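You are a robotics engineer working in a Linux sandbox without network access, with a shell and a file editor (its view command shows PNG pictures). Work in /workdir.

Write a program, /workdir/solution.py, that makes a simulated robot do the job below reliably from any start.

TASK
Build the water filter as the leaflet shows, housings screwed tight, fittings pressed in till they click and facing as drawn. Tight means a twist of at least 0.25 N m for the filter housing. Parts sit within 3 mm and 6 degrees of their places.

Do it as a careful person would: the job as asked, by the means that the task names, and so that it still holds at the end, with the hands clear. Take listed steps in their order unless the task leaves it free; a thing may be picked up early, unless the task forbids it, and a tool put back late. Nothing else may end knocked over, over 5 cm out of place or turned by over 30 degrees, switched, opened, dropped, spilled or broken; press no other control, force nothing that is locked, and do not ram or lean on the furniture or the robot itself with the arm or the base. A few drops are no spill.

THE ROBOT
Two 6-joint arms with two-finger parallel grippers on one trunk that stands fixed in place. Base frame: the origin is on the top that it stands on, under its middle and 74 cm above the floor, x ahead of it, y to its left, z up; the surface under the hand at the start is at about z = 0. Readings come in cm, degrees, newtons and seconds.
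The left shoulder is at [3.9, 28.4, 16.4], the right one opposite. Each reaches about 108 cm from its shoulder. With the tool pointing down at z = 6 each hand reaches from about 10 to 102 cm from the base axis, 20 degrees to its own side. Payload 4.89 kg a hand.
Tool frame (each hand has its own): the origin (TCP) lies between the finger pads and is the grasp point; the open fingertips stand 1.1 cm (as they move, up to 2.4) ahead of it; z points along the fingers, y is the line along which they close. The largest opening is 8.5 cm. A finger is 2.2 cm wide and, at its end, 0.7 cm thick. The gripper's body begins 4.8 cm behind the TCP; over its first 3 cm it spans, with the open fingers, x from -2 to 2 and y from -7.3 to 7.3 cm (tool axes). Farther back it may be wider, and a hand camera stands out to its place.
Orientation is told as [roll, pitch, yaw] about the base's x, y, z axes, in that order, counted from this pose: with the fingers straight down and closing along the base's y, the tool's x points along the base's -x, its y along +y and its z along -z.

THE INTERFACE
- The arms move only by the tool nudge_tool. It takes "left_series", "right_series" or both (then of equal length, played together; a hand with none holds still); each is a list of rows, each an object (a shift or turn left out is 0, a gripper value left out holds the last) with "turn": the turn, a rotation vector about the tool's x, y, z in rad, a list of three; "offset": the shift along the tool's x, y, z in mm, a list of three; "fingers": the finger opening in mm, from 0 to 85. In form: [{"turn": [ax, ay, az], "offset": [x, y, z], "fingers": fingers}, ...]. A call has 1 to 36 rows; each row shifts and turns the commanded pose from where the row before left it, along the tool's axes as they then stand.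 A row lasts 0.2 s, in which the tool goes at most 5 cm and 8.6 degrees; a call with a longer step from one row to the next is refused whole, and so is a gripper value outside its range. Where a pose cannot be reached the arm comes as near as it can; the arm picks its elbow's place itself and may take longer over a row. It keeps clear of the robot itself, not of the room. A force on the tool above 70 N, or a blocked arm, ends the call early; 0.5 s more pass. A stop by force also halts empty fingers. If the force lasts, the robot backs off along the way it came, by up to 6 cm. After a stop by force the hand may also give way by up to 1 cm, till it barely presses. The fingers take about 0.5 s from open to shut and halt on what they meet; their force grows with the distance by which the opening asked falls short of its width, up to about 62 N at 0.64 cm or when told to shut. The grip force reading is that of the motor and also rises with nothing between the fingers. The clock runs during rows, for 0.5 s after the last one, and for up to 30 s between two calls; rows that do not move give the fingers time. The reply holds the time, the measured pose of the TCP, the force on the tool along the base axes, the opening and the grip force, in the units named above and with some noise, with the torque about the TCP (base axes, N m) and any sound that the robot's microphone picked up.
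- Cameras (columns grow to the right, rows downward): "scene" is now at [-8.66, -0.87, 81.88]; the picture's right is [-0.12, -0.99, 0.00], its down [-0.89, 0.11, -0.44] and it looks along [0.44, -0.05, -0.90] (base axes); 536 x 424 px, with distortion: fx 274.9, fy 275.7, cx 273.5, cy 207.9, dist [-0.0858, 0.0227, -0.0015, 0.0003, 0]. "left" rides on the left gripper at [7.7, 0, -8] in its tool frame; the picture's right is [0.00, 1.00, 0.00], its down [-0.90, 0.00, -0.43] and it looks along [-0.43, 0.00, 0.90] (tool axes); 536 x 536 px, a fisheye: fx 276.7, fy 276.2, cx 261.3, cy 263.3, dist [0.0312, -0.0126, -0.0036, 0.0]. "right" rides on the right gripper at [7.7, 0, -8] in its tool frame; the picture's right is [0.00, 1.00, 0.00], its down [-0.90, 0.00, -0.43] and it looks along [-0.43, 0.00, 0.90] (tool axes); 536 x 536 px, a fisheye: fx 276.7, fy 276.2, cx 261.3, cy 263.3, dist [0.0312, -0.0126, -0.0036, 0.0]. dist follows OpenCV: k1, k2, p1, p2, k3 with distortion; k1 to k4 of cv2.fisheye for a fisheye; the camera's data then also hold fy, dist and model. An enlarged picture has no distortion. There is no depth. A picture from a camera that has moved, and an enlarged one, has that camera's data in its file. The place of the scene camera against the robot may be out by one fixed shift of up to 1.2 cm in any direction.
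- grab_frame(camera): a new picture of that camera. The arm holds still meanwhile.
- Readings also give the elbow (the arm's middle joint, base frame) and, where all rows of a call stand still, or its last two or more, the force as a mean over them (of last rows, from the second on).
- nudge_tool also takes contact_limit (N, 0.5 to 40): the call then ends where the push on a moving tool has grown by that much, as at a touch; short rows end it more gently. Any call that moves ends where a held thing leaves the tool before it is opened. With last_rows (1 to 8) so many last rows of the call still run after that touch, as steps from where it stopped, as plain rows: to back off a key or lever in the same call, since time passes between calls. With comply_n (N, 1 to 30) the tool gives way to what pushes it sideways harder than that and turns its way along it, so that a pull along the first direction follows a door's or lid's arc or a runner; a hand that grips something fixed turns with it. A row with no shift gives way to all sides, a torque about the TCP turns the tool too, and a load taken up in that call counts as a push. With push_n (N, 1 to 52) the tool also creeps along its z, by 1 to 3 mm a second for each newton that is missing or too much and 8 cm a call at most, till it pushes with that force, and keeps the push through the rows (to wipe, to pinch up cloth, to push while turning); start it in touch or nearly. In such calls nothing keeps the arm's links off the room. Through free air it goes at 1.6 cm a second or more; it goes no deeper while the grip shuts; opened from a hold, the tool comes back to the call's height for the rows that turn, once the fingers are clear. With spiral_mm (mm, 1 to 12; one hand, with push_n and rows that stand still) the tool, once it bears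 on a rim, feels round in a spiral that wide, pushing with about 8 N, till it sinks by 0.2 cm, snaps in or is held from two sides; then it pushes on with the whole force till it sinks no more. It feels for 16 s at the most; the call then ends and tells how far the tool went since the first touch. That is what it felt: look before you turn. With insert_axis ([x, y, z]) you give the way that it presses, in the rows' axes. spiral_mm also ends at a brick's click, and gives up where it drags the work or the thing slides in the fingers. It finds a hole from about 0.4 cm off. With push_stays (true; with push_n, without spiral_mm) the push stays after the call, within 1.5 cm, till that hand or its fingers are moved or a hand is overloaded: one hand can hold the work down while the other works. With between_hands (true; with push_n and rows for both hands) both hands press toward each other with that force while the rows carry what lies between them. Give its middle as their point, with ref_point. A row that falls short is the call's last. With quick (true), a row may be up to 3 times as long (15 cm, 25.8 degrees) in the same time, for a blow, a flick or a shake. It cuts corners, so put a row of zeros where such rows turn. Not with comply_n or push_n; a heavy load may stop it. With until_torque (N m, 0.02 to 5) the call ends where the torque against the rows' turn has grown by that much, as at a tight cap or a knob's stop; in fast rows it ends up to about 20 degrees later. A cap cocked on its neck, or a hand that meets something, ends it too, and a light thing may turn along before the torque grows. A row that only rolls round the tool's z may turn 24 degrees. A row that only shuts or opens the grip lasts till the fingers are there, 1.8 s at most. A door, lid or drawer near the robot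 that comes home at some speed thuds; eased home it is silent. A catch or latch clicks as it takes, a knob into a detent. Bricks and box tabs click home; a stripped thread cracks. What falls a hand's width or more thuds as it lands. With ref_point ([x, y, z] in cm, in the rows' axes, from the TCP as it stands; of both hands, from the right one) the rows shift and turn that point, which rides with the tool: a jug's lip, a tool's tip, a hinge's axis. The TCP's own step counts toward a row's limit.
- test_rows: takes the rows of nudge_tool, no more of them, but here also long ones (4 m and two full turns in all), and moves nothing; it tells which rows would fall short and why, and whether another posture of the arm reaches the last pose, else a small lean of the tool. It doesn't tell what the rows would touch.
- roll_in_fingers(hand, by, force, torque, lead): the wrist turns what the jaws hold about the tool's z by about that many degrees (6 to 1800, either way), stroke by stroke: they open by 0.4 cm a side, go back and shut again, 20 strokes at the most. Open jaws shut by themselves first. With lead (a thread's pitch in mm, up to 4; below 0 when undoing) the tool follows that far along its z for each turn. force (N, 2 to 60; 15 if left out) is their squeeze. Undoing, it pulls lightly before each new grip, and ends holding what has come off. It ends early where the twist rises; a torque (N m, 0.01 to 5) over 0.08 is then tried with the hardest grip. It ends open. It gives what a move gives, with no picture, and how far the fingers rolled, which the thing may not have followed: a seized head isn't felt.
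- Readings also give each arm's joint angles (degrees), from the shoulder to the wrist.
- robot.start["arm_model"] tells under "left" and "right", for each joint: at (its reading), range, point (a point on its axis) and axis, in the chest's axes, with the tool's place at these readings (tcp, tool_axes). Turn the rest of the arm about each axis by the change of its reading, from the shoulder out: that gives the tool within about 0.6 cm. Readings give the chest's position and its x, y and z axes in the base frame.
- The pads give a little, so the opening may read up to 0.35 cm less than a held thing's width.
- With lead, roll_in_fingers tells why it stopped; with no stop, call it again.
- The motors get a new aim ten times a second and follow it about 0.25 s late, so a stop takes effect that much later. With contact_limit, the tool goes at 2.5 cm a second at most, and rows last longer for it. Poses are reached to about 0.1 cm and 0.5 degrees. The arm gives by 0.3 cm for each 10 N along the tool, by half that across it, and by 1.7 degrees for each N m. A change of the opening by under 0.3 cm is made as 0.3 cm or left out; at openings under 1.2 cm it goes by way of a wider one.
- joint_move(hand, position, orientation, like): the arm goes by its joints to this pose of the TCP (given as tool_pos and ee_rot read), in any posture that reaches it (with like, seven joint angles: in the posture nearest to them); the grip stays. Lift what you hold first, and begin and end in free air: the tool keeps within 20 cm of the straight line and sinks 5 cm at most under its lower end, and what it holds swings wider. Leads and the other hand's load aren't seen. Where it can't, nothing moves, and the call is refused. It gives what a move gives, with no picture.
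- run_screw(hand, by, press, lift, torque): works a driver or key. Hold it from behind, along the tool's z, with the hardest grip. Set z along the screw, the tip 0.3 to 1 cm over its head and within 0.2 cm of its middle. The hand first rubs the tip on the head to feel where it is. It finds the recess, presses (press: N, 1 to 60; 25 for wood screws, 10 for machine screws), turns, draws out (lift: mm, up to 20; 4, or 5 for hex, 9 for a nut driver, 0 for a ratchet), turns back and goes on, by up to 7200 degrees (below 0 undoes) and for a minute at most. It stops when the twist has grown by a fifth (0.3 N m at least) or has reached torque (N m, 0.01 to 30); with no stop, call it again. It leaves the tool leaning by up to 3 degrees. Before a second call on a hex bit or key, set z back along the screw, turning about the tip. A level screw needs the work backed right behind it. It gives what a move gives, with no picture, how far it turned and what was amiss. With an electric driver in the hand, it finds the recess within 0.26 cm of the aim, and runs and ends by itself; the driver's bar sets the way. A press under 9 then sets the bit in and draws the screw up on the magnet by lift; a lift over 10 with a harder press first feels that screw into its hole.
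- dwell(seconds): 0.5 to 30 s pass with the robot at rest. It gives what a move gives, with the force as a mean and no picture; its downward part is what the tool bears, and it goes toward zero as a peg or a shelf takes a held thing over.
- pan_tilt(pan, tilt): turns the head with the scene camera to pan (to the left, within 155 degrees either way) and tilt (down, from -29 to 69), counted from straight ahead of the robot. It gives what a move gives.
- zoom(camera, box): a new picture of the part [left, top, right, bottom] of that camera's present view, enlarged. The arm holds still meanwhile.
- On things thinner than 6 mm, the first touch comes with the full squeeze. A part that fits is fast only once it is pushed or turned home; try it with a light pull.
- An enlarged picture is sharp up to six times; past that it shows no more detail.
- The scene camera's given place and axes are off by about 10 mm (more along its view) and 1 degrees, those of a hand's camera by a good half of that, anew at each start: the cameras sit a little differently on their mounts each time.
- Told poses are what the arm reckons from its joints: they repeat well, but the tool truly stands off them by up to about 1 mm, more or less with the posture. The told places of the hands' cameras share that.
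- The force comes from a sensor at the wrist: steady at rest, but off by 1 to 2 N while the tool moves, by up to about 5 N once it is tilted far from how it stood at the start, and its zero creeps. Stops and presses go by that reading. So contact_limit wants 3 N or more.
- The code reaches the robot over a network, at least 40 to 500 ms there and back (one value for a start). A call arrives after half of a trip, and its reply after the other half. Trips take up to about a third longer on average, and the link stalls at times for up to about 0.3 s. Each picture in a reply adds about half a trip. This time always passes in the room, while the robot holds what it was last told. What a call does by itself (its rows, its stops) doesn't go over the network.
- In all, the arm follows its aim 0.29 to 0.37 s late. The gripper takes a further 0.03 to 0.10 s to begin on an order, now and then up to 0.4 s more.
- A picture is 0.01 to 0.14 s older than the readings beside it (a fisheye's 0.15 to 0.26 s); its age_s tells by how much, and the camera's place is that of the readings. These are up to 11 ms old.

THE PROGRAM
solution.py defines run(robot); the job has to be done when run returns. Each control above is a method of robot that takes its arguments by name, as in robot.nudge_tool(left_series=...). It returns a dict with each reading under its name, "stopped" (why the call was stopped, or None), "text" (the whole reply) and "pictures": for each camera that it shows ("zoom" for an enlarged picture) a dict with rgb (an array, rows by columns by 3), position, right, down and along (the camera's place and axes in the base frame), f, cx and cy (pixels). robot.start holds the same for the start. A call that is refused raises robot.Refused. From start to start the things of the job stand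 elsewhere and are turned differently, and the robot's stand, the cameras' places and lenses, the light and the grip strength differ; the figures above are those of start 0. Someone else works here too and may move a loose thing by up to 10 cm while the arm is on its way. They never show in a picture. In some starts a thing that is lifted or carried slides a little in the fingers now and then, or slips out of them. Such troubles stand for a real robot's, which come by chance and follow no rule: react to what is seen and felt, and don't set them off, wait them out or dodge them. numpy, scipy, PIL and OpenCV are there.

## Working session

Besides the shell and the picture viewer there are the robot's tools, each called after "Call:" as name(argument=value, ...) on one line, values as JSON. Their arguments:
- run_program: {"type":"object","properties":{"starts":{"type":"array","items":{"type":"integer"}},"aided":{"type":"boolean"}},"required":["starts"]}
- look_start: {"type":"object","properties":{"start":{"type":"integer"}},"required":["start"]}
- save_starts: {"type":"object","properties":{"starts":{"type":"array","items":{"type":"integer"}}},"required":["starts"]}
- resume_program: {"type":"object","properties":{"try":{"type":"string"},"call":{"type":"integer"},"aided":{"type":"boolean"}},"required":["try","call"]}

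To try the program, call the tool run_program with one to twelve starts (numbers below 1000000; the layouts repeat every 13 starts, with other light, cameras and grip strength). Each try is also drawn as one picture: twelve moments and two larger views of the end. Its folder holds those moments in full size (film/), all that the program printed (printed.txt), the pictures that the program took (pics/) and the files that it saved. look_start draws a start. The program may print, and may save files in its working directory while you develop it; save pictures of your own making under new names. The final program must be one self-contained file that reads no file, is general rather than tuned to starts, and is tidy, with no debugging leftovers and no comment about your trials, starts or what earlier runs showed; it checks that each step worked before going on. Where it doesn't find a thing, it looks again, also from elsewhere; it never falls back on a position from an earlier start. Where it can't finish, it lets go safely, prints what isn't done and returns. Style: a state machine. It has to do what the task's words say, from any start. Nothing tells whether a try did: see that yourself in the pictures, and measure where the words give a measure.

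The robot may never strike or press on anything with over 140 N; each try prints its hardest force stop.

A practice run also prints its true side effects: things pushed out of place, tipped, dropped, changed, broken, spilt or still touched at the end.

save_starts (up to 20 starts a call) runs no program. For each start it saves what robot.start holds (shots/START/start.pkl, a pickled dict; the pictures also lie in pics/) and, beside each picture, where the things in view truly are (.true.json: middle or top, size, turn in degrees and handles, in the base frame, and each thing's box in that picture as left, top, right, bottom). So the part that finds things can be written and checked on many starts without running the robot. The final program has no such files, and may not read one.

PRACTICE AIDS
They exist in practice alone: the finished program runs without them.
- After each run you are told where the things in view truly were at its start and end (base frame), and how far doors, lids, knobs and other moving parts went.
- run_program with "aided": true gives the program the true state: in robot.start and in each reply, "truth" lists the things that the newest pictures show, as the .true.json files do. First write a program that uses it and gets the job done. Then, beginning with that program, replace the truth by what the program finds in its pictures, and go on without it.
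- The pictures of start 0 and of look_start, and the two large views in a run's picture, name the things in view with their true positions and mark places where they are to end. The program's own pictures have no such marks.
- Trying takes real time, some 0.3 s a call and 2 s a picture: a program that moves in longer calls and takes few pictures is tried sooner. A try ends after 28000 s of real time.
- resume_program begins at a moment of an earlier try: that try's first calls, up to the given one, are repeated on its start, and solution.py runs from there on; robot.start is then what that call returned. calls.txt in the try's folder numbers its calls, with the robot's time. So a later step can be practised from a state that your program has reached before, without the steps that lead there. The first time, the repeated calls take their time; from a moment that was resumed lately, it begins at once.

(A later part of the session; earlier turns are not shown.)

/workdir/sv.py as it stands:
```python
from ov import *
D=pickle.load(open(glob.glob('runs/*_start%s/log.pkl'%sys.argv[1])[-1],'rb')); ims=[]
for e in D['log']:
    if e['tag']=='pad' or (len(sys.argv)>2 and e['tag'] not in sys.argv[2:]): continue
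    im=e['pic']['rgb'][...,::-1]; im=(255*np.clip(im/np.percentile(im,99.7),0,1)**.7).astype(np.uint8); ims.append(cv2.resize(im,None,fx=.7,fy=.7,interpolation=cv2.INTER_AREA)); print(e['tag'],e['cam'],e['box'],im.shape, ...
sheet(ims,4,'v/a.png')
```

Call:
run_program(starts=[15,16,17,18,19,20,21,22,23,24,25,27], aided=true)

```text
start 15: the program ran to its end; ended at 52 s after 50 calls; force stops 0; side effects: none; picture: runs/023_start15/film.png
truly, at the start (base frame, cm): water filter base middle [28.1, -1.3, 2.5], turned -36.0 degrees; red gasket middle [30.5, 35.8, 2.1], turned -91.0 degrees; white filter cartridge middle [49.0, 25.1, 5.3], turned -40.0 degrees; blue cartridge plug middle [43.2, 36.5, 2.2], turned -176.0 degrees; red gasket middle [30.4, 28.0, 2.1], turned -91.0 degrees; black filter cartridge middle [41.7, 17.8, 5.3], turned -171.0 degrees; blue cartridge plug middle [42.7, 25.2, 2.2], turned 14.0 degrees; red gasket middle [30.3, 20.2, 2.1], turned -91.0 degrees; green filter cartridge middle [36.7, 45.3, 1.6], turned -3.0 degrees; blue cartridge plug middle [48.5, 36.3, 2.2], turned -61.0 degrees; spout collar middle [29.2, -43.0, 2.3], turned -90.0 degrees; filter housing middle [47.1, -24.6, 3.7], turned -111.0 degrees; filter housing middle [46.7, -36.3, 3.7], turned 126.0 degrees; filter housing middle [49.2, -44.7, 3.7], turned 6.0 degrees; inlet elbow middle [29.2, -28.4, 3.5], turned -90.0 degrees; pressure gauge middle [30.3, -37.1, 1.9], turned 82.0 degrees
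truly, at the end (base frame, cm): water filter base middle [28.1, -1.3, 2.5], turned -36.0 degrees; red gasket middle [30.5, 35.8, 2.1], turned -91.0 degrees; white filter cartridge middle [49.0, 25.1, 5.3], turned -40.0 degrees; blue cartridge plug middle [43.2, 36.5, 2.2], turned -176.0 degrees; red gasket middle [30.4, 28.0, 2.1], turned -91.0 degrees; black filter cartridge middle [41.7, 17.8, 5.3], turned -171.0 degrees; blue cartridge plug middle [42.7, 25.2, 2.2], turned 14.0 degrees; red gasket middle [30.3, 20.2, 2.1], turned -91.0 degrees; green filter cartridge middle [36.7, 45.3, 1.6], turned -3.0 degrees; blue cartridge plug middle [48.5, 36.3, 2.2], turned -61.0 degrees; spout collar middle [29.2, -43.0, 2.3], turned -90.0 degrees; filter housing middle [47.1, -24.6, 3.7], turned -111.0 degrees; filter housing middle [46.7, -36.3, 3.7], turned 126.0 degrees; filter housing middle [49.2, -44.7, 3.7], turned 6.0 degrees; inlet elbow middle [29.2, -28.4, 3.5], turned -90.0 degrees; pressure gauge middle [30.3, -37.1, 1.9], turned 82.0 degrees
real 63

start 16: the program ran to its end; ended at 64 s after 50 calls; force stops 0; side effects: none; picture: runs/023_start16/film.png
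truly, at the start (base frame, cm): water filter base middle [25.4, -2.2, 2.5], turned -146.0 degrees; red gasket middle [29.1, 34.5, 2.1], turned -88.0 degrees; white filter cartridge middle [47.2, 27.9, 5.3], turned 47.0 degrees; blue cartridge plug middle [40.4, 32.8, 2.2], turned 16.0 degrees; red gasket middle [29.4, 26.7, 2.1], turned -88.0 degrees; black filter cartridge middle [43.9, 21.2, 5.3], turned 6.0 degrees; blue cartridge plug middle [37.0, 27.0, 2.4], turned -88.0 degrees; red gasket middle [29.8, 18.9, 2.1], turned -88.0 degrees; green filter cartridge middle [46.2, 44.9, 1.7], turned 0.0 degrees; blue cartridge plug middle [37.3, 20.9, 2.2], turned 179.0 degrees; spout collar middle [29.5, -40.9, 2.3], turned -93.0 degrees; filter housing middle [45.5, -24.2, 3.7], turned 169.0 degrees; filter housing middle [45.5, -34.4, 6.0], turned -93.0 degrees; filter housing middle [46.6, -46.1, 3.7], turned -71.0 degrees; inlet elbow middle [32.1, -26.6, 1.9], turned 89.0 degrees; pressure gauge middle [29.9, -33.4, 4.4], turned -93.0 degrees
truly, at the end (base frame, cm): water filter base middle [25.4, -2.2, 2.5], turned -146.0 degrees; red gasket middle [29.1, 34.5, 2.1], turned -88.0 degrees; white filter cartridge middle [47.2, 27.9, 5.3], turned 47.0 degrees; blue cartridge plug middle [40.4, 32.8, 2.2], turned 16.0 degrees; red gasket middle [29.4, 26.7, 2.1], turned -88.0 degrees; black filter cartridge middle [43.9, 21.2, 5.3], turned 6.0 degrees; blue cartridge plug middle [37.0, 27.0, 2.4], turned -88.0 degrees; red gasket middle [29.8, 18.9, 2.1], turned -88.0 degrees; green filter cartridge middle [46.2, 44.9, 1.7], turned 0.0 degrees; blue cartridge plug middle [37.3, 20.9, 2.2], turned 179.0 degrees; spout collar middle [29.5, -40.9, 2.3],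 turned -93.0 degrees; filter housing middle [45.5, -24.2, 3.7], turned 169.0 degrees; filter housing middle [45.5, -34.4, 6.0], turned -93.0 degrees; filter housing middle [46.6, -46.1, 3.7], turned -71.0 degrees; inlet elbow middle [32.1, -26.6, 1.9], turned 89.0 degrees; pressure gauge middle [29.9, -33.4, 4.4], turned -93.0 degrees
real 69

start 17: the program ran to its end; ended at 58 s after 50 calls; force stops 0; side effects: none; picture: runs/023_start17/film.png
truly, at the start (base frame, cm): water filter base middle [25.6, -7.5, 2.5], turned -11.0 degrees; red gasket middle [29.2, 36.3, 2.1], turned -90.0 degrees; white filter cartridge middle [47.2, 26.3, 5.3], turned 104.0 degrees; blue cartridge plug middle [36.5, 26.6, 2.2], turned -73.0 degrees; red gasket middle [29.2, 28.5, 2.1], turned -90.0 degrees; black filter cartridge middle [41.8, 46.7, 1.6], turned -90.0 degrees; blue cartridge plug middle [45.1, 20.7, 2.2], turned -7.0 degrees; red gasket middle [29.2, 20.7, 2.1], turned -90.0 degrees; green filter cartridge middle [40.7, 34.0, 5.3], turned -43.0 degrees; blue cartridge plug middle [41.5, 28.2, 2.2], turned 1.0 degrees; filter housing middle [43.4, -19.0, 2.7], turned 124.0 degrees; filter housing middle [50.1, -35.0, 3.5], turned 0.0 degrees; filter housing middle [48.0, -42.9, 3.7], turned 53.0 degrees; inlet elbow middle [31.1, -26.5, 1.9], turned -143.0 degrees; pressure gauge middle [35.8, -46.7, 1.9], turned -47.0 degrees; filter spout middle [36.5, -31.4, 9.6], turned -90.0 degrees
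truly, at the end (base frame, cm): water filter base middle [25.6, -7.5, 2.5], turned -11.0 degrees; red gasket middle [29.2, 36.3, 2.1], turned -90.0 degrees; white filter cartridge middle [47.2, 26.3, 5.3], turned 104.0 degrees; blue cartridge plug middle [36.5, 26.6, 2.2], turned -73.0 degrees; red gasket middle [29.2, 28.5, 2.1], turned -90.0 degrees; black filter cartridge middle [41.8, 46.7, 1.6], turned -90.0 degrees; blue cartridge plug middle [45.1, 20.7, 2.2], turned -7.0 degrees; red gasket middle [29.2, 20.7, 2.1], turned -90.0 degrees; green filter cartridge middle [40.7, 34.0, 5.3], turned -43.0 degrees; blue cartridge plug middle [41.5, 28.2, 2.2], turned 1.0 degrees; spout collar middle [29.2, -43.0, 2.3], turned -90.0 degrees; filter housing middle [43.4, -19.0, 2.7], turned 124.0 degrees; filter housing middle [50.1, -35.0, 3.5], turned 0.0 degrees; filter housing middle [48.0, -42.9, 3.7], turned 53.0 degrees; inlet elbow middle [31.1, -26.5, 1.9], turned -143.0 degrees; pressure gauge middle [35.8, -46.7, 1.9], turned -47.0 degrees
real 71

start 18: the program ran to its end; ended at 57 s after 50 calls; force stops 0; side effects: none; picture: runs/023_start18/film.png
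truly, at the start (base frame, cm): water filter base middle [32.2, -5.8, 2.5], turned -160.0 degrees; red gasket middle [29.1, 34.4, 2.1], turned -85.0 degrees; white filter cartridge middle [45.9, 24.8, 5.3], turned -49.0 degrees; blue cartridge plug middle [36.7, 35.1, 2.4], turned -85.0 degrees; red gasket middle [29.7, 26.7, 2.1], turned -85.0 degrees; black filter cartridge middle [45.5, 16.5, 5.3], turned -109.0 degrees; blue cartridge plug middle [43.5, 36.8, 2.2], turned -84.0 degrees; red gasket middle [30.4, 18.9, 2.1], turned -85.0 degrees; green filter cartridge middle [48.6, 36.6, 5.3], turned 84.0 degrees; blue cartridge plug middle [37.9, 19.5, 2.4], turned -85.0 degrees; spout collar middle [29.8, -42.5, 2.3], turned -93.0 degrees; filter housing middle [46.1, -27.3, 6.0], turned -93.0 degrees; filter housing middle [48.4, -35.4, 3.7], turned 42.0 degrees; filter housing middle [44.2, -45.9, 3.7], turned 92.0 degrees; inlet elbow middle [32.2, -27.7, 1.9], turned 96.0 degrees; pressure gauge middle [32.6, -35.4, 1.9], turned -8.0 degrees
truly, at the end (base frame, cm): water filter base middle [32.2, -5.8, 2.5], turned -160.0 degrees; red gasket middle [29.1, 34.4, 2.1], turned -85.0 degrees; white filter cartridge middle [45.9, 24.8, 5.3], turned -49.0 degrees; blue cartridge plug middle [36.7, 35.1, 2.4], turned -85.0 degrees; red gasket middle [29.7, 26.7, 2.1], turned -85.0 degrees; black filter cartridge middle [45.5, 16.5, 5.3], turned -109.0 degrees; blue cartridge plug middle [43.5, 36.8, 2.2], turned -84.0 degrees; red gasket middle [30.4, 18.9, 2.1], turned -85.0 degrees; green filter cartridge middle [48.6, 36.6, 5.3], turned 84.0 degrees; blue cartridge plug middle [37.9, 19.5, 2.4], turned -85.0 degrees; spout collar middle [29.8, -42.5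, 2.3], turned -93.0 degrees; filter housing middle [46.1, -27.3, 6.0], turned -93.0 degrees; filter housing middle [48.4, -35.4, 3.7], turned 42.0 degrees; filter housing middle [44.2, -45.9, 3.7], turned 92.0 degrees; inlet elbow middle [32.2, -27.7, 1.9], turned 96.0 degrees; pressure gauge middle [32.6, -35.4, 1.9], turned -8.0 degrees
real 72

start 19: the program ran to its end; ended at 70 s after 50 calls; force stops 0; side effects: none; picture: runs/023_start19/film.png
truly, at the start (base frame, cm): water filter base middle [25.2, -6.2, 2.5], turned 161.0 degrees; red gasket middle [25.2, 36.7, 2.1], turned -89.0 degrees; white filter cartridge middle [39.3, 28.0, 5.3], turned 20.0 degrees; blue cartridge plug middle [34.4, 40.5, 2.2], turned 94.0 degrees; red gasket middle [25.4, 28.9, 2.1], turned -89.0 degrees; black filter cartridge middle [38.3, 21.4, 5.3], turned -119.0 degrees; blue cartridge plug middle [33.0, 29.1, 2.4], turned -89.0 degrees; red gasket middle [25.5, 21.1, 2.1], turned -89.0 degrees; green filter cartridge middle [33.7, 34.3, 5.3], turned 78.0 degrees; blue cartridge plug middle [32.1, 24.2, 2.2], turned -77.0 degrees; spout collar middle [24.2, -43.0, 2.3], turned -90.0 degrees; filter housing middle [32.7, -45.4, 3.7], turned -32.0 degrees; filter housing middle [38.0, -26.9, 3.7], turned 129.0 degrees; filter housing middle [43.2, -43.3, 3.7], turned 173.0 degrees; inlet elbow middle [39.5, -34.3, 1.9], turned -47.0 degrees; pressure gauge middle [27.0, -26.9, 1.9], turned 174.0 degrees
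truly, at the end (base frame, cm): water filter base middle [25.2, -6.2, 2.5], turned 161.0 degrees; red gasket middle [25.2, 36.7, 2.1], turned -89.0 degrees; white filter cartridge middle [39.3, 28.0, 5.3], turned 20.0 degrees; blue cartridge plug middle [34.4, 40.5, 2.2], turned 94.0 degrees; red gasket middle [25.4, 28.9, 2.1], turned -89.0 degrees; black filter cartridge middle [38.3, 21.4, 5.3], turned -119.0 degrees; blue cartridge plug middle [33.0, 29.1, 2.4], turned -89.0 degrees; red gasket middle [25.5, 21.1, 2.1], turned -89.0 degrees; green filter cartridge middle [33.7, 34.3, 5.3], turned 78.0 degrees; blue cartridge plug middle [32.1, 24.2, 2.2], turned -77.0 degrees; spout collar middle [24.2, -43.0, 2.3], turned -90.0 degrees; filter housing middle [32.7, -45.4, 3.7], turned -32.0 degrees; filter housing middle [38.0, -26.9, 3.7], turned 129.0 degrees; filter housing middle [43.2, -43.3, 3.7], turned 173.0 degrees; inlet elbow middle [39.5, -34.3, 1.9], turned -47.0 degrees; pressure gauge middle [27.0, -26.9, 1.9], turned 174.0 degrees
real 87

start 20: the program ran to its end; ended at 59 s after 50 calls; force stops 0; side effects: none; picture: runs/023_start20/film.png
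truly, at the start (base frame, cm): water filter base middle [25.7, -0.1, 2.5], turned -179.0 degrees; red gasket middle [29.2, 36.3, 2.1], turned -90.0 degrees; white filter cartridge middle [43.9, 16.6, 5.3], turned -32.0 degrees; blue cartridge plug middle [38.7, 30.3, 2.2], turned -80.0 degrees; red gasket middle [29.2, 28.5, 2.1], turned -90.0 degrees; black filter cartridge middle [45.5, 23.0, 5.3], turned 46.0 degrees; blue cartridge plug middle [50.2, 39.9, 1.2], turned -160.0 degrees; red gasket middle [29.2, 20.7, 2.1], turned -90.0 degrees; green filter cartridge middle [46.9, 29.5, 5.3], turned -104.0 degrees; blue cartridge plug middle [35.6, 14.1, 1.2], turned 159.0 degrees; spout collar middle [29.5, -43.3, 2.3], turned -89.0 degrees; filter housing middle [46.4, -25.8, 3.7], turned -82.0 degrees; filter housing middle [45.0, -35.5, 6.0], turned -89.0 degrees; filter housing middle [48.4, -43.6, 3.7], turned 59.0 degrees; inlet elbow middle [29.4, -27.5, 1.9], turned 110.0 degrees; pressure gauge middle [40.0, -37.9, 1.9], turned -88.0 degrees
truly, at the end (base frame, cm): water filter base middle [25.7, -0.1, 2.5], turned -179.0 degrees; red gasket middle [29.2, 36.3, 2.1], turned -90.0 degrees; white filter cartridge middle [43.9, 16.6, 5.3], turned -32.0 degrees; blue cartridge plug middle [38.7, 30.3, 2.2], turned -80.0 degrees; red gasket middle [29.2, 28.5, 2.1], turned -90.0 degrees; black filter cartridge middle [45.5, 23.0, 5.3], turned 46.0 degrees; blue cartridge plug middle [50.2, 39.9, 1.2], turned -160.0 degrees; red gasket middle [29.2, 20.7, 2.1], turned -90.0 degrees; green filter cartridge middle [46.9, 29.5, 5.3], turned -104.0 degrees; blue cartridge plug middle [35.6, 14.1, 1.2], turned 159.0 degrees; spout collar middle [29.5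, -43.3, 2.3], turned -89.0 degrees; filter housing middle [46.4, -25.8, 3.7], turned -82.0 degrees; filter housing middle [45.0, -35.5, 6.0], turned -89.0 degrees; filter housing middle [48.4, -43.6, 3.7], turned 59.0 degrees; inlet elbow middle [29.4, -27.5, 1.9], turned 110.0 degrees; pressure gauge middle [40.0, -37.9, 1.9], turned -88.0 degrees
real 73

start 21: the program ran to its end; ended at 60 s after 50 calls; force stops 0; side effects: none; picture: runs/023_start21/film.png
truly, at the start (base frame, cm): water filter base middle [31.3, 5.3, 2.5], turned 19.0 degrees; red gasket middle [29.9, 45.6, 2.1], turned -88.0 degrees; white filter cartridge middle [49.2, 48.5, 5.3], turned 2.0 degrees; blue cartridge plug middle [37.2, 47.7, 2.2], turned -133.0 degrees; red gasket middle [30.2, 37.9, 2.1], turned -88.0 degrees; black filter cartridge middle [47.4, 20.8, 1.7], turned 3.0 degrees; blue cartridge plug middle [36.9, 36.6, 2.2], turned -34.0 degrees; red gasket middle [30.6, 30.1, 2.1], turned -88.0 degrees; green filter cartridge middle [42.7, 43.2, 5.3], turned -169.0 degrees; blue cartridge plug middle [42.6, 35.2, 2.2], turned -84.0 degrees; spout collar middle [29.1, -33.0, 2.3], turned -87.0 degrees; filter housing middle [47.7, -2.7, 2.7], turned -132.0 degrees; filter housing middle [44.3, -24.6, 6.0], turned -87.0 degrees; filter housing middle [46.7, -36.2, 3.7], turned -96.0 degrees; inlet elbow middle [31.0, -17.3, 1.9], turned -64.0 degrees; pressure gauge middle [29.0, -22.8, 1.9], turned 68.0 degrees
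truly, at the end (base frame, cm): water filter base middle [31.3, 5.3, 2.5], turned 19.0 degrees; red gasket middle [29.9, 45.6, 2.1], turned -88.0 degrees; white filter cartridge middle [49.2, 48.5, 5.3], turned 2.0 degrees; blue cartridge plug middle [37.2, 47.7, 2.2], turned -133.0 degrees; red gasket middle [30.2, 37.9, 2.1], turned -88.0 degrees; black filter cartridge middle [47.4, 20.8, 1.7], turned 3.0 degrees; blue cartridge plug middle [36.9, 36.6, 2.2], turned -34.0 degrees; red gasket middle [30.6, 30.1, 2.1], turned -88.0 degrees; green filter cartridge middle [42.7, 43.2, 5.3], turned -169.0 degrees; blue cartridge plug middle [42.6, 35.2, 2.2], turned -84.0 degrees; spout collar middle [29.1, -33.0, 2.3], turned -87.0 degrees; filter housing middle [47.7, -2.7, 2.7], turned -132.0 degrees; filter housing middle [44.3, -24.6, 6.0], turned -87.0 degrees; filter housing middle [46.7, -36.2, 3.7], turned -96.0 degrees; inlet elbow middle [31.0, -17.3, 1.9], turned -64.0 degrees; pressure gauge middle [29.0, -22.8, 1.9], turned 68.0 degrees
real 76

start 22: the program ran to its end; ended at 70 s after 50 calls; force stops 0; side effects: none; picture: runs/023_start22/film.png
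truly, at the start (base frame, cm): water filter base middle [26.2, -2.7, 2.5], turned -39.0 degrees; red gasket middle [29.2, 36.3, 2.1], turned -90.0 degrees; white filter cartridge middle [47.8, 27.6, 5.3], turned -91.0 degrees; blue cartridge plug middle [39.3, 30.7, 2.2], turned 174.0 degrees; red gasket middle [29.2, 28.5, 2.1], turned -90.0 degrees; black filter cartridge middle [43.1, 19.5, 5.3], turned -101.0 degrees; blue cartridge plug middle [36.8, 25.7, 2.2], turned -21.0 degrees; red gasket middle [29.2, 20.7, 2.1], turned -90.0 degrees; green filter cartridge middle [44.0, 40.2, 5.3], turned -168.0 degrees; blue cartridge plug middle [50.2, 34.5, 1.2], turned -28.0 degrees; spout collar middle [29.2, -43.0, 2.3], turned -90.0 degrees; filter housing middle [43.7, -25.1, 3.7], turned -14.0 degrees; filter housing middle [47.8, -33.4, 3.7], turned -173.0 degrees; filter housing middle [47.5, -44.2, 3.7], turned 29.0 degrees; inlet elbow middle [33.8, -23.0, 1.4], turned 111.0 degrees; pressure gauge middle [40.9, -44.5, 1.9], turned 8.0 degrees
truly, at the end (base frame, cm): water filter base middle [26.2, -2.7, 2.5], turned -39.0 degrees; red gasket middle [29.2, 36.3, 2.1], turned -90.0 degrees; white filter cartridge middle [47.8, 27.6, 5.3], turned -91.0 degrees; blue cartridge plug middle [39.3, 30.7, 2.2], turned 174.0 degrees; red gasket middle [29.2, 28.5, 2.1], turned -90.0 degrees; black filter cartridge middle [43.1, 19.5, 5.3], turned -101.0 degrees; blue cartridge plug middle [36.8, 25.7, 2.2], turned -21.0 degrees; red gasket middle [29.2, 20.7, 2.1], turned -90.0 degrees; green filter cartridge middle [44.0, 40.2, 5.3], turned -168.0 degrees; blue cartridge plug middle [50.2, 34.5, 1.2], turned -28.0 degrees; spout collar middle [29.2,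 -43.0, 2.3], turned -90.0 degrees; filter housing middle [43.7, -25.1, 3.7], turned -14.0 degrees; filter housing middle [47.8, -33.4, 3.7], turned -173.0 degrees; filter housing middle [47.5, -44.2, 3.7], turned 29.0 degrees; inlet elbow middle [33.8, -23.0, 1.4], turned 111.0 degrees; pressure gauge middle [40.9, -44.5, 1.9], turned 8.0 degrees
real 74

start 23: the program ran to its end; ended at 59 s after 50 calls; force stops 0; side effects: none; picture: runs/023_start23/film.png
truly, at the start (base frame, cm): water filter base middle [32.0, -1.6, 2.5], turned -20.0 degrees; red gasket middle [29.5, 33.2, 2.1], turned -91.0 degrees; white filter cartridge middle [44.7, 25.3, 5.3], turned -91.0 degrees; blue cartridge plug middle [39.7, 37.1, 2.2], turned -42.0 degrees; red gasket middle [29.4, 25.4, 2.1], turned -91.0 degrees; black filter cartridge middle [41.7, 7.0, 1.7], turned -177.0 degrees; blue cartridge plug middle [50.3, 28.2, 1.2], turned 92.0 degrees; red gasket middle [29.3, 17.6, 2.1], turned -91.0 degrees; green filter cartridge middle [38.4, 19.8, 5.3], turned -102.0 degrees; blue cartridge plug middle [50.4, 36.4, 1.2], turned -168.0 degrees; spout collar middle [32.4, -46.7, 2.3], turned -89.0 degrees; filter housing middle [44.3, -29.4, 3.7], turned -88.0 degrees; filter housing middle [47.8, -38.9, 6.0], turned -89.0 degrees; filter housing middle [53.9, -49.4, 3.4], turned 1.0 degrees; inlet elbow middle [35.4, -32.9, 1.9], turned -159.0 degrees; pressure gauge middle [33.0, -27.9, 1.9], turned 90.0 degrees
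truly, at the end (base frame, cm): water filter base middle [32.0, -1.6, 2.5], turned -20.0 degrees; red gasket middle [29.5, 33.2, 2.1], turned -91.0 degrees; white filter cartridge middle [44.7, 25.3, 5.3], turned -91.0 degrees; blue cartridge plug middle [39.7, 37.1, 2.2], turned -42.0 degrees; red gasket middle [29.4, 25.4, 2.1], turned -91.0 degrees; black filter cartridge middle [41.7, 7.0, 1.7], turned -177.0 degrees; blue cartridge plug middle [50.3, 28.2, 1.2], turned 92.0 degrees; red gasket middle [29.3, 17.6, 2.1], turned -91.0 degrees; green filter cartridge middle [38.4, 19.8, 5.3], turned -102.0 degrees; blue cartridge plug middle [50.4, 36.4, 1.2], turned -168.0 degrees; spout collar middle [32.4, -46.7, 2.3], turned -89.0 degrees; filter housing middle [44.3, -29.4, 3.7], turned -88.0 degrees; filter housing middle [47.8, -38.9, 6.0], turned -89.0 degrees; filter housing middle [53.9, -49.4, 3.4], turned 1.0 degrees; inlet elbow middle [35.4, -32.9, 1.9], turned -159.0 degrees; pressure gauge middle [33.0, -27.9, 1.9], turned 90.0 degrees
real 74

start 24: the program ran to its end; ended at 61 s after 50 calls; force stops 0; side effects: none; picture: runs/023_start24/film.png
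truly, at the start (base frame, cm): water filter base middle [23.9, -3.1, 2.5], turned 22.0 degrees; red gasket middle [24.2, 41.3, 2.1], turned -90.0 degrees; white filter cartridge middle [41.0, 35.8, 5.3], turned -121.0 degrees; blue cartridge plug middle [35.8, 37.2, 2.2], turned 176.0 degrees; red gasket middle [24.2, 33.5, 2.1], turned -90.0 degrees; black filter cartridge middle [40.8, 26.8, 5.3], turned 1.0 degrees; blue cartridge plug middle [40.3, 19.8, 1.2], turned 43.0 degrees; red gasket middle [24.2, 25.7, 2.1], turned -90.0 degrees; green filter cartridge middle [34.1, 24.2, 5.3], turned -97.0 degrees; blue cartridge plug middle [38.3, 46.5, 1.2], turned -67.0 degrees; spout collar middle [24.2, -38.0, 2.3], turned -90.0 degrees; filter housing middle [39.8, -22.1, 6.0], turned -90.0 degrees; filter housing middle [39.8, -30.5, 6.0], turned -90.0 degrees; filter housing middle [36.1, -39.8, 3.7], turned 88.0 degrees; inlet elbow middle [24.2, -23.4, 3.5], turned -90.0 degrees; pressure gauge middle [24.2, -30.5, 4.4], turned -90.0 degrees
truly, at the end (base frame, cm): water filter base middle [23.9, -3.1, 2.5], turned 22.0 degrees; red gasket middle [24.2, 41.3, 2.1], turned -90.0 degrees; white filter cartridge middle [41.0, 35.8, 5.3], turned -121.0 degrees; blue cartridge plug middle [35.8, 37.2, 2.2], turned 176.0 degrees; red gasket middle [24.2, 33.5, 2.1], turned -90.0 degrees; black filter cartridge middle [40.8, 26.8, 5.3], turned 1.0 degrees; blue cartridge plug middle [40.3, 19.8, 1.2], turned 43.0 degrees; red gasket middle [24.2, 25.7, 2.1], turned -90.0 degrees; green filter cartridge middle [34.1, 24.2, 5.3], turned -97.0 degrees; blue cartridge plug middle [38.3, 46.5, 1.2], turned -67.0 degrees; spout collar middle [24.2, -38.0, 2.3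], turned -90.0 degrees; filter housing middle [39.8, -22.1, 6.0], turned -90.0 degrees; filter housing middle [39.8, -30.5, 6.0], turned -90.0 degrees; filter housing middle [36.1, -39.8, 3.7], turned 88.0 degrees; inlet elbow middle [24.2, -23.4, 3.5], turned -90.0 degrees; pressure gauge middle [24.2, -30.5, 4.4], turned -90.0 degrees
real 67

start 25: the program ran to its end; ended at 74 s after 50 calls; force stops 0; side effects: none; picture: runs/023_start25/film.png
truly, at the start (base frame, cm): water filter base middle [29.3, 5.9, 2.5], turned -32.0 degrees; red gasket middle [29.2, 46.3, 2.1], turned -90.0 degrees; white filter cartridge middle [47.4, 40.9, 5.3], turned -21.0 degrees; blue cartridge plug middle [35.5, 40.7, 2.2], turned -157.0 degrees; red gasket middle [29.2, 38.5, 2.1], turned -90.0 degrees; black filter cartridge middle [39.6, 26.9, 5.3], turned -133.0 degrees; blue cartridge plug middle [41.7, 47.7, 2.2], turned 43.0 degrees; red gasket middle [29.2, 30.7, 2.1], turned -90.0 degrees; green filter cartridge middle [46.6, 27.5, 5.3], turned 12.0 degrees; blue cartridge plug middle [42.3, 41.8, 2.2], turned -92.0 degrees; spout collar middle [29.5, -34.7, 2.3], turned -90.0 degrees; filter housing middle [45.2, -18.9, 6.0], turned -90.0 degrees; filter housing middle [49.3, -28.7, 3.7], turned 10.0 degrees; filter housing middle [41.9, -37.1, 3.7], turned -114.0 degrees; inlet elbow middle [33.9, -12.4, 0.9], turned -58.0 degrees; pressure gauge middle [32.9, -20.0, 1.9], turned -20.0 degrees
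truly, at the end (base frame, cm): water filter base middle [29.3, 5.9, 2.5], turned -32.0 degrees; red gasket middle [29.2, 46.3, 2.1], turned -90.0 degrees; white filter cartridge middle [47.4, 40.9, 5.3], turned -21.0 degrees; blue cartridge plug middle [35.5, 40.7, 2.2], turned -157.0 degrees; red gasket middle [29.2, 38.5, 2.1], turned -90.0 degrees; black filter cartridge middle [39.6, 26.9, 5.3], turned -133.0 degrees; blue cartridge plug middle [41.7, 47.7, 2.2], turned 43.0 degrees; red gasket middle [29.2, 30.7, 2.1], turned -90.0 degrees; green filter cartridge middle [46.6, 27.5, 5.3], turned 12.0 degrees; blue cartridge plug middle [42.3, 41.8, 2.2], turned -92.0 degrees; spout collar middle [29.5, -34.7, 2.3], turned -90.0 degrees; filter housing middle [45.2, -18.9, 6.0], turned -90.0 degrees; filter housing middle [49.3, -28.7, 3.7], turned 10.0 degrees; filter housing middle [41.9, -37.1, 3.7], turned -114.0 degrees; inlet elbow middle [33.9, -12.4, 0.9], turned -58.0 degrees; pressure gauge middle [32.9, -20.0, 1.9], turned -20.0 degrees
real 84

start 27: the program ran to its end; ended at 61 s after 50 calls; force stops 0; side effects: none; picture: runs/023_start27/film.png
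truly, at the start (base frame, cm): water filter base middle [31.8, -1.1, 2.5], turned -142.0 degrees; red gasket middle [29.2, 36.3, 2.1], turned -90.0 degrees; white filter cartridge middle [44.5, 28.5, 5.3], turned -90.0 degrees; blue cartridge plug middle [36.8, 36.3, 2.4], turned -90.0 degrees; red gasket middle [29.2, 28.5, 2.1], turned -90.0 degrees; black filter cartridge middle [44.8, 23.1, 5.3], turned -48.0 degrees; blue cartridge plug middle [50.9, 32.5, 1.2], turned -146.0 degrees; red gasket middle [29.2, 20.7, 2.1], turned -90.0 degrees; green filter cartridge middle [42.3, 37.7, 5.3], turned 35.0 degrees; blue cartridge plug middle [36.8, 20.7, 2.4], turned -90.0 degrees; spout collar middle [29.0, -42.6, 2.3], turned -83.0 degrees; filter housing middle [43.5, -27.3, 3.7], turned -108.0 degrees; filter housing middle [41.4, -35.7, 3.7], turned -172.0 degrees; filter housing middle [48.6, -45.2, 3.6], turned -83.0 degrees; inlet elbow middle [48.2, -33.9, 1.9], turned 75.0 degrees; pressure gauge middle [31.1, -37.6, 1.9], turned -127.0 degrees
truly, at the end (base frame, cm): water filter base middle [31.8, -1.1, 2.5], turned -142.0 degrees; red gasket middle [29.2, 36.3, 2.1], turned -90.0 degrees; white filter cartridge middle [44.5, 28.5, 5.3], turned -90.0 degrees; blue cartridge plug middle [36.8, 36.3, 2.4], turned -90.0 degrees; red gasket middle [29.2, 28.5, 2.1], turned -90.0 degrees; black filter cartridge middle [44.8, 23.1, 5.3], turned -48.0 degrees; blue cartridge plug middle [50.9, 32.5, 1.2], turned -146.0 degrees; red gasket middle [29.2, 20.7, 2.1], turned -90.0 degrees; green filter cartridge middle [42.3, 37.7, 5.3], turned 35.0 degrees; blue cartridge plug middle [36.8, 20.7, 2.4], turned -90.0 degrees; spout collar middle [29.0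, -42.6, 2.3], turned -83.0 degrees; filter housing middle [43.5, -27.3, 3.7], turned -108.0 degrees; filter housing middle [41.4, -35.7, 3.7], turned -172.0 degrees; filter housing middle [48.6, -45.2, 3.6], turned -83.0 degrees; inlet elbow middle [48.2, -33.9, 1.9], turned 75.0 degrees; pressure gauge middle [31.1, -37.6, 1.9], turned -127.0 degrees
real 75
```

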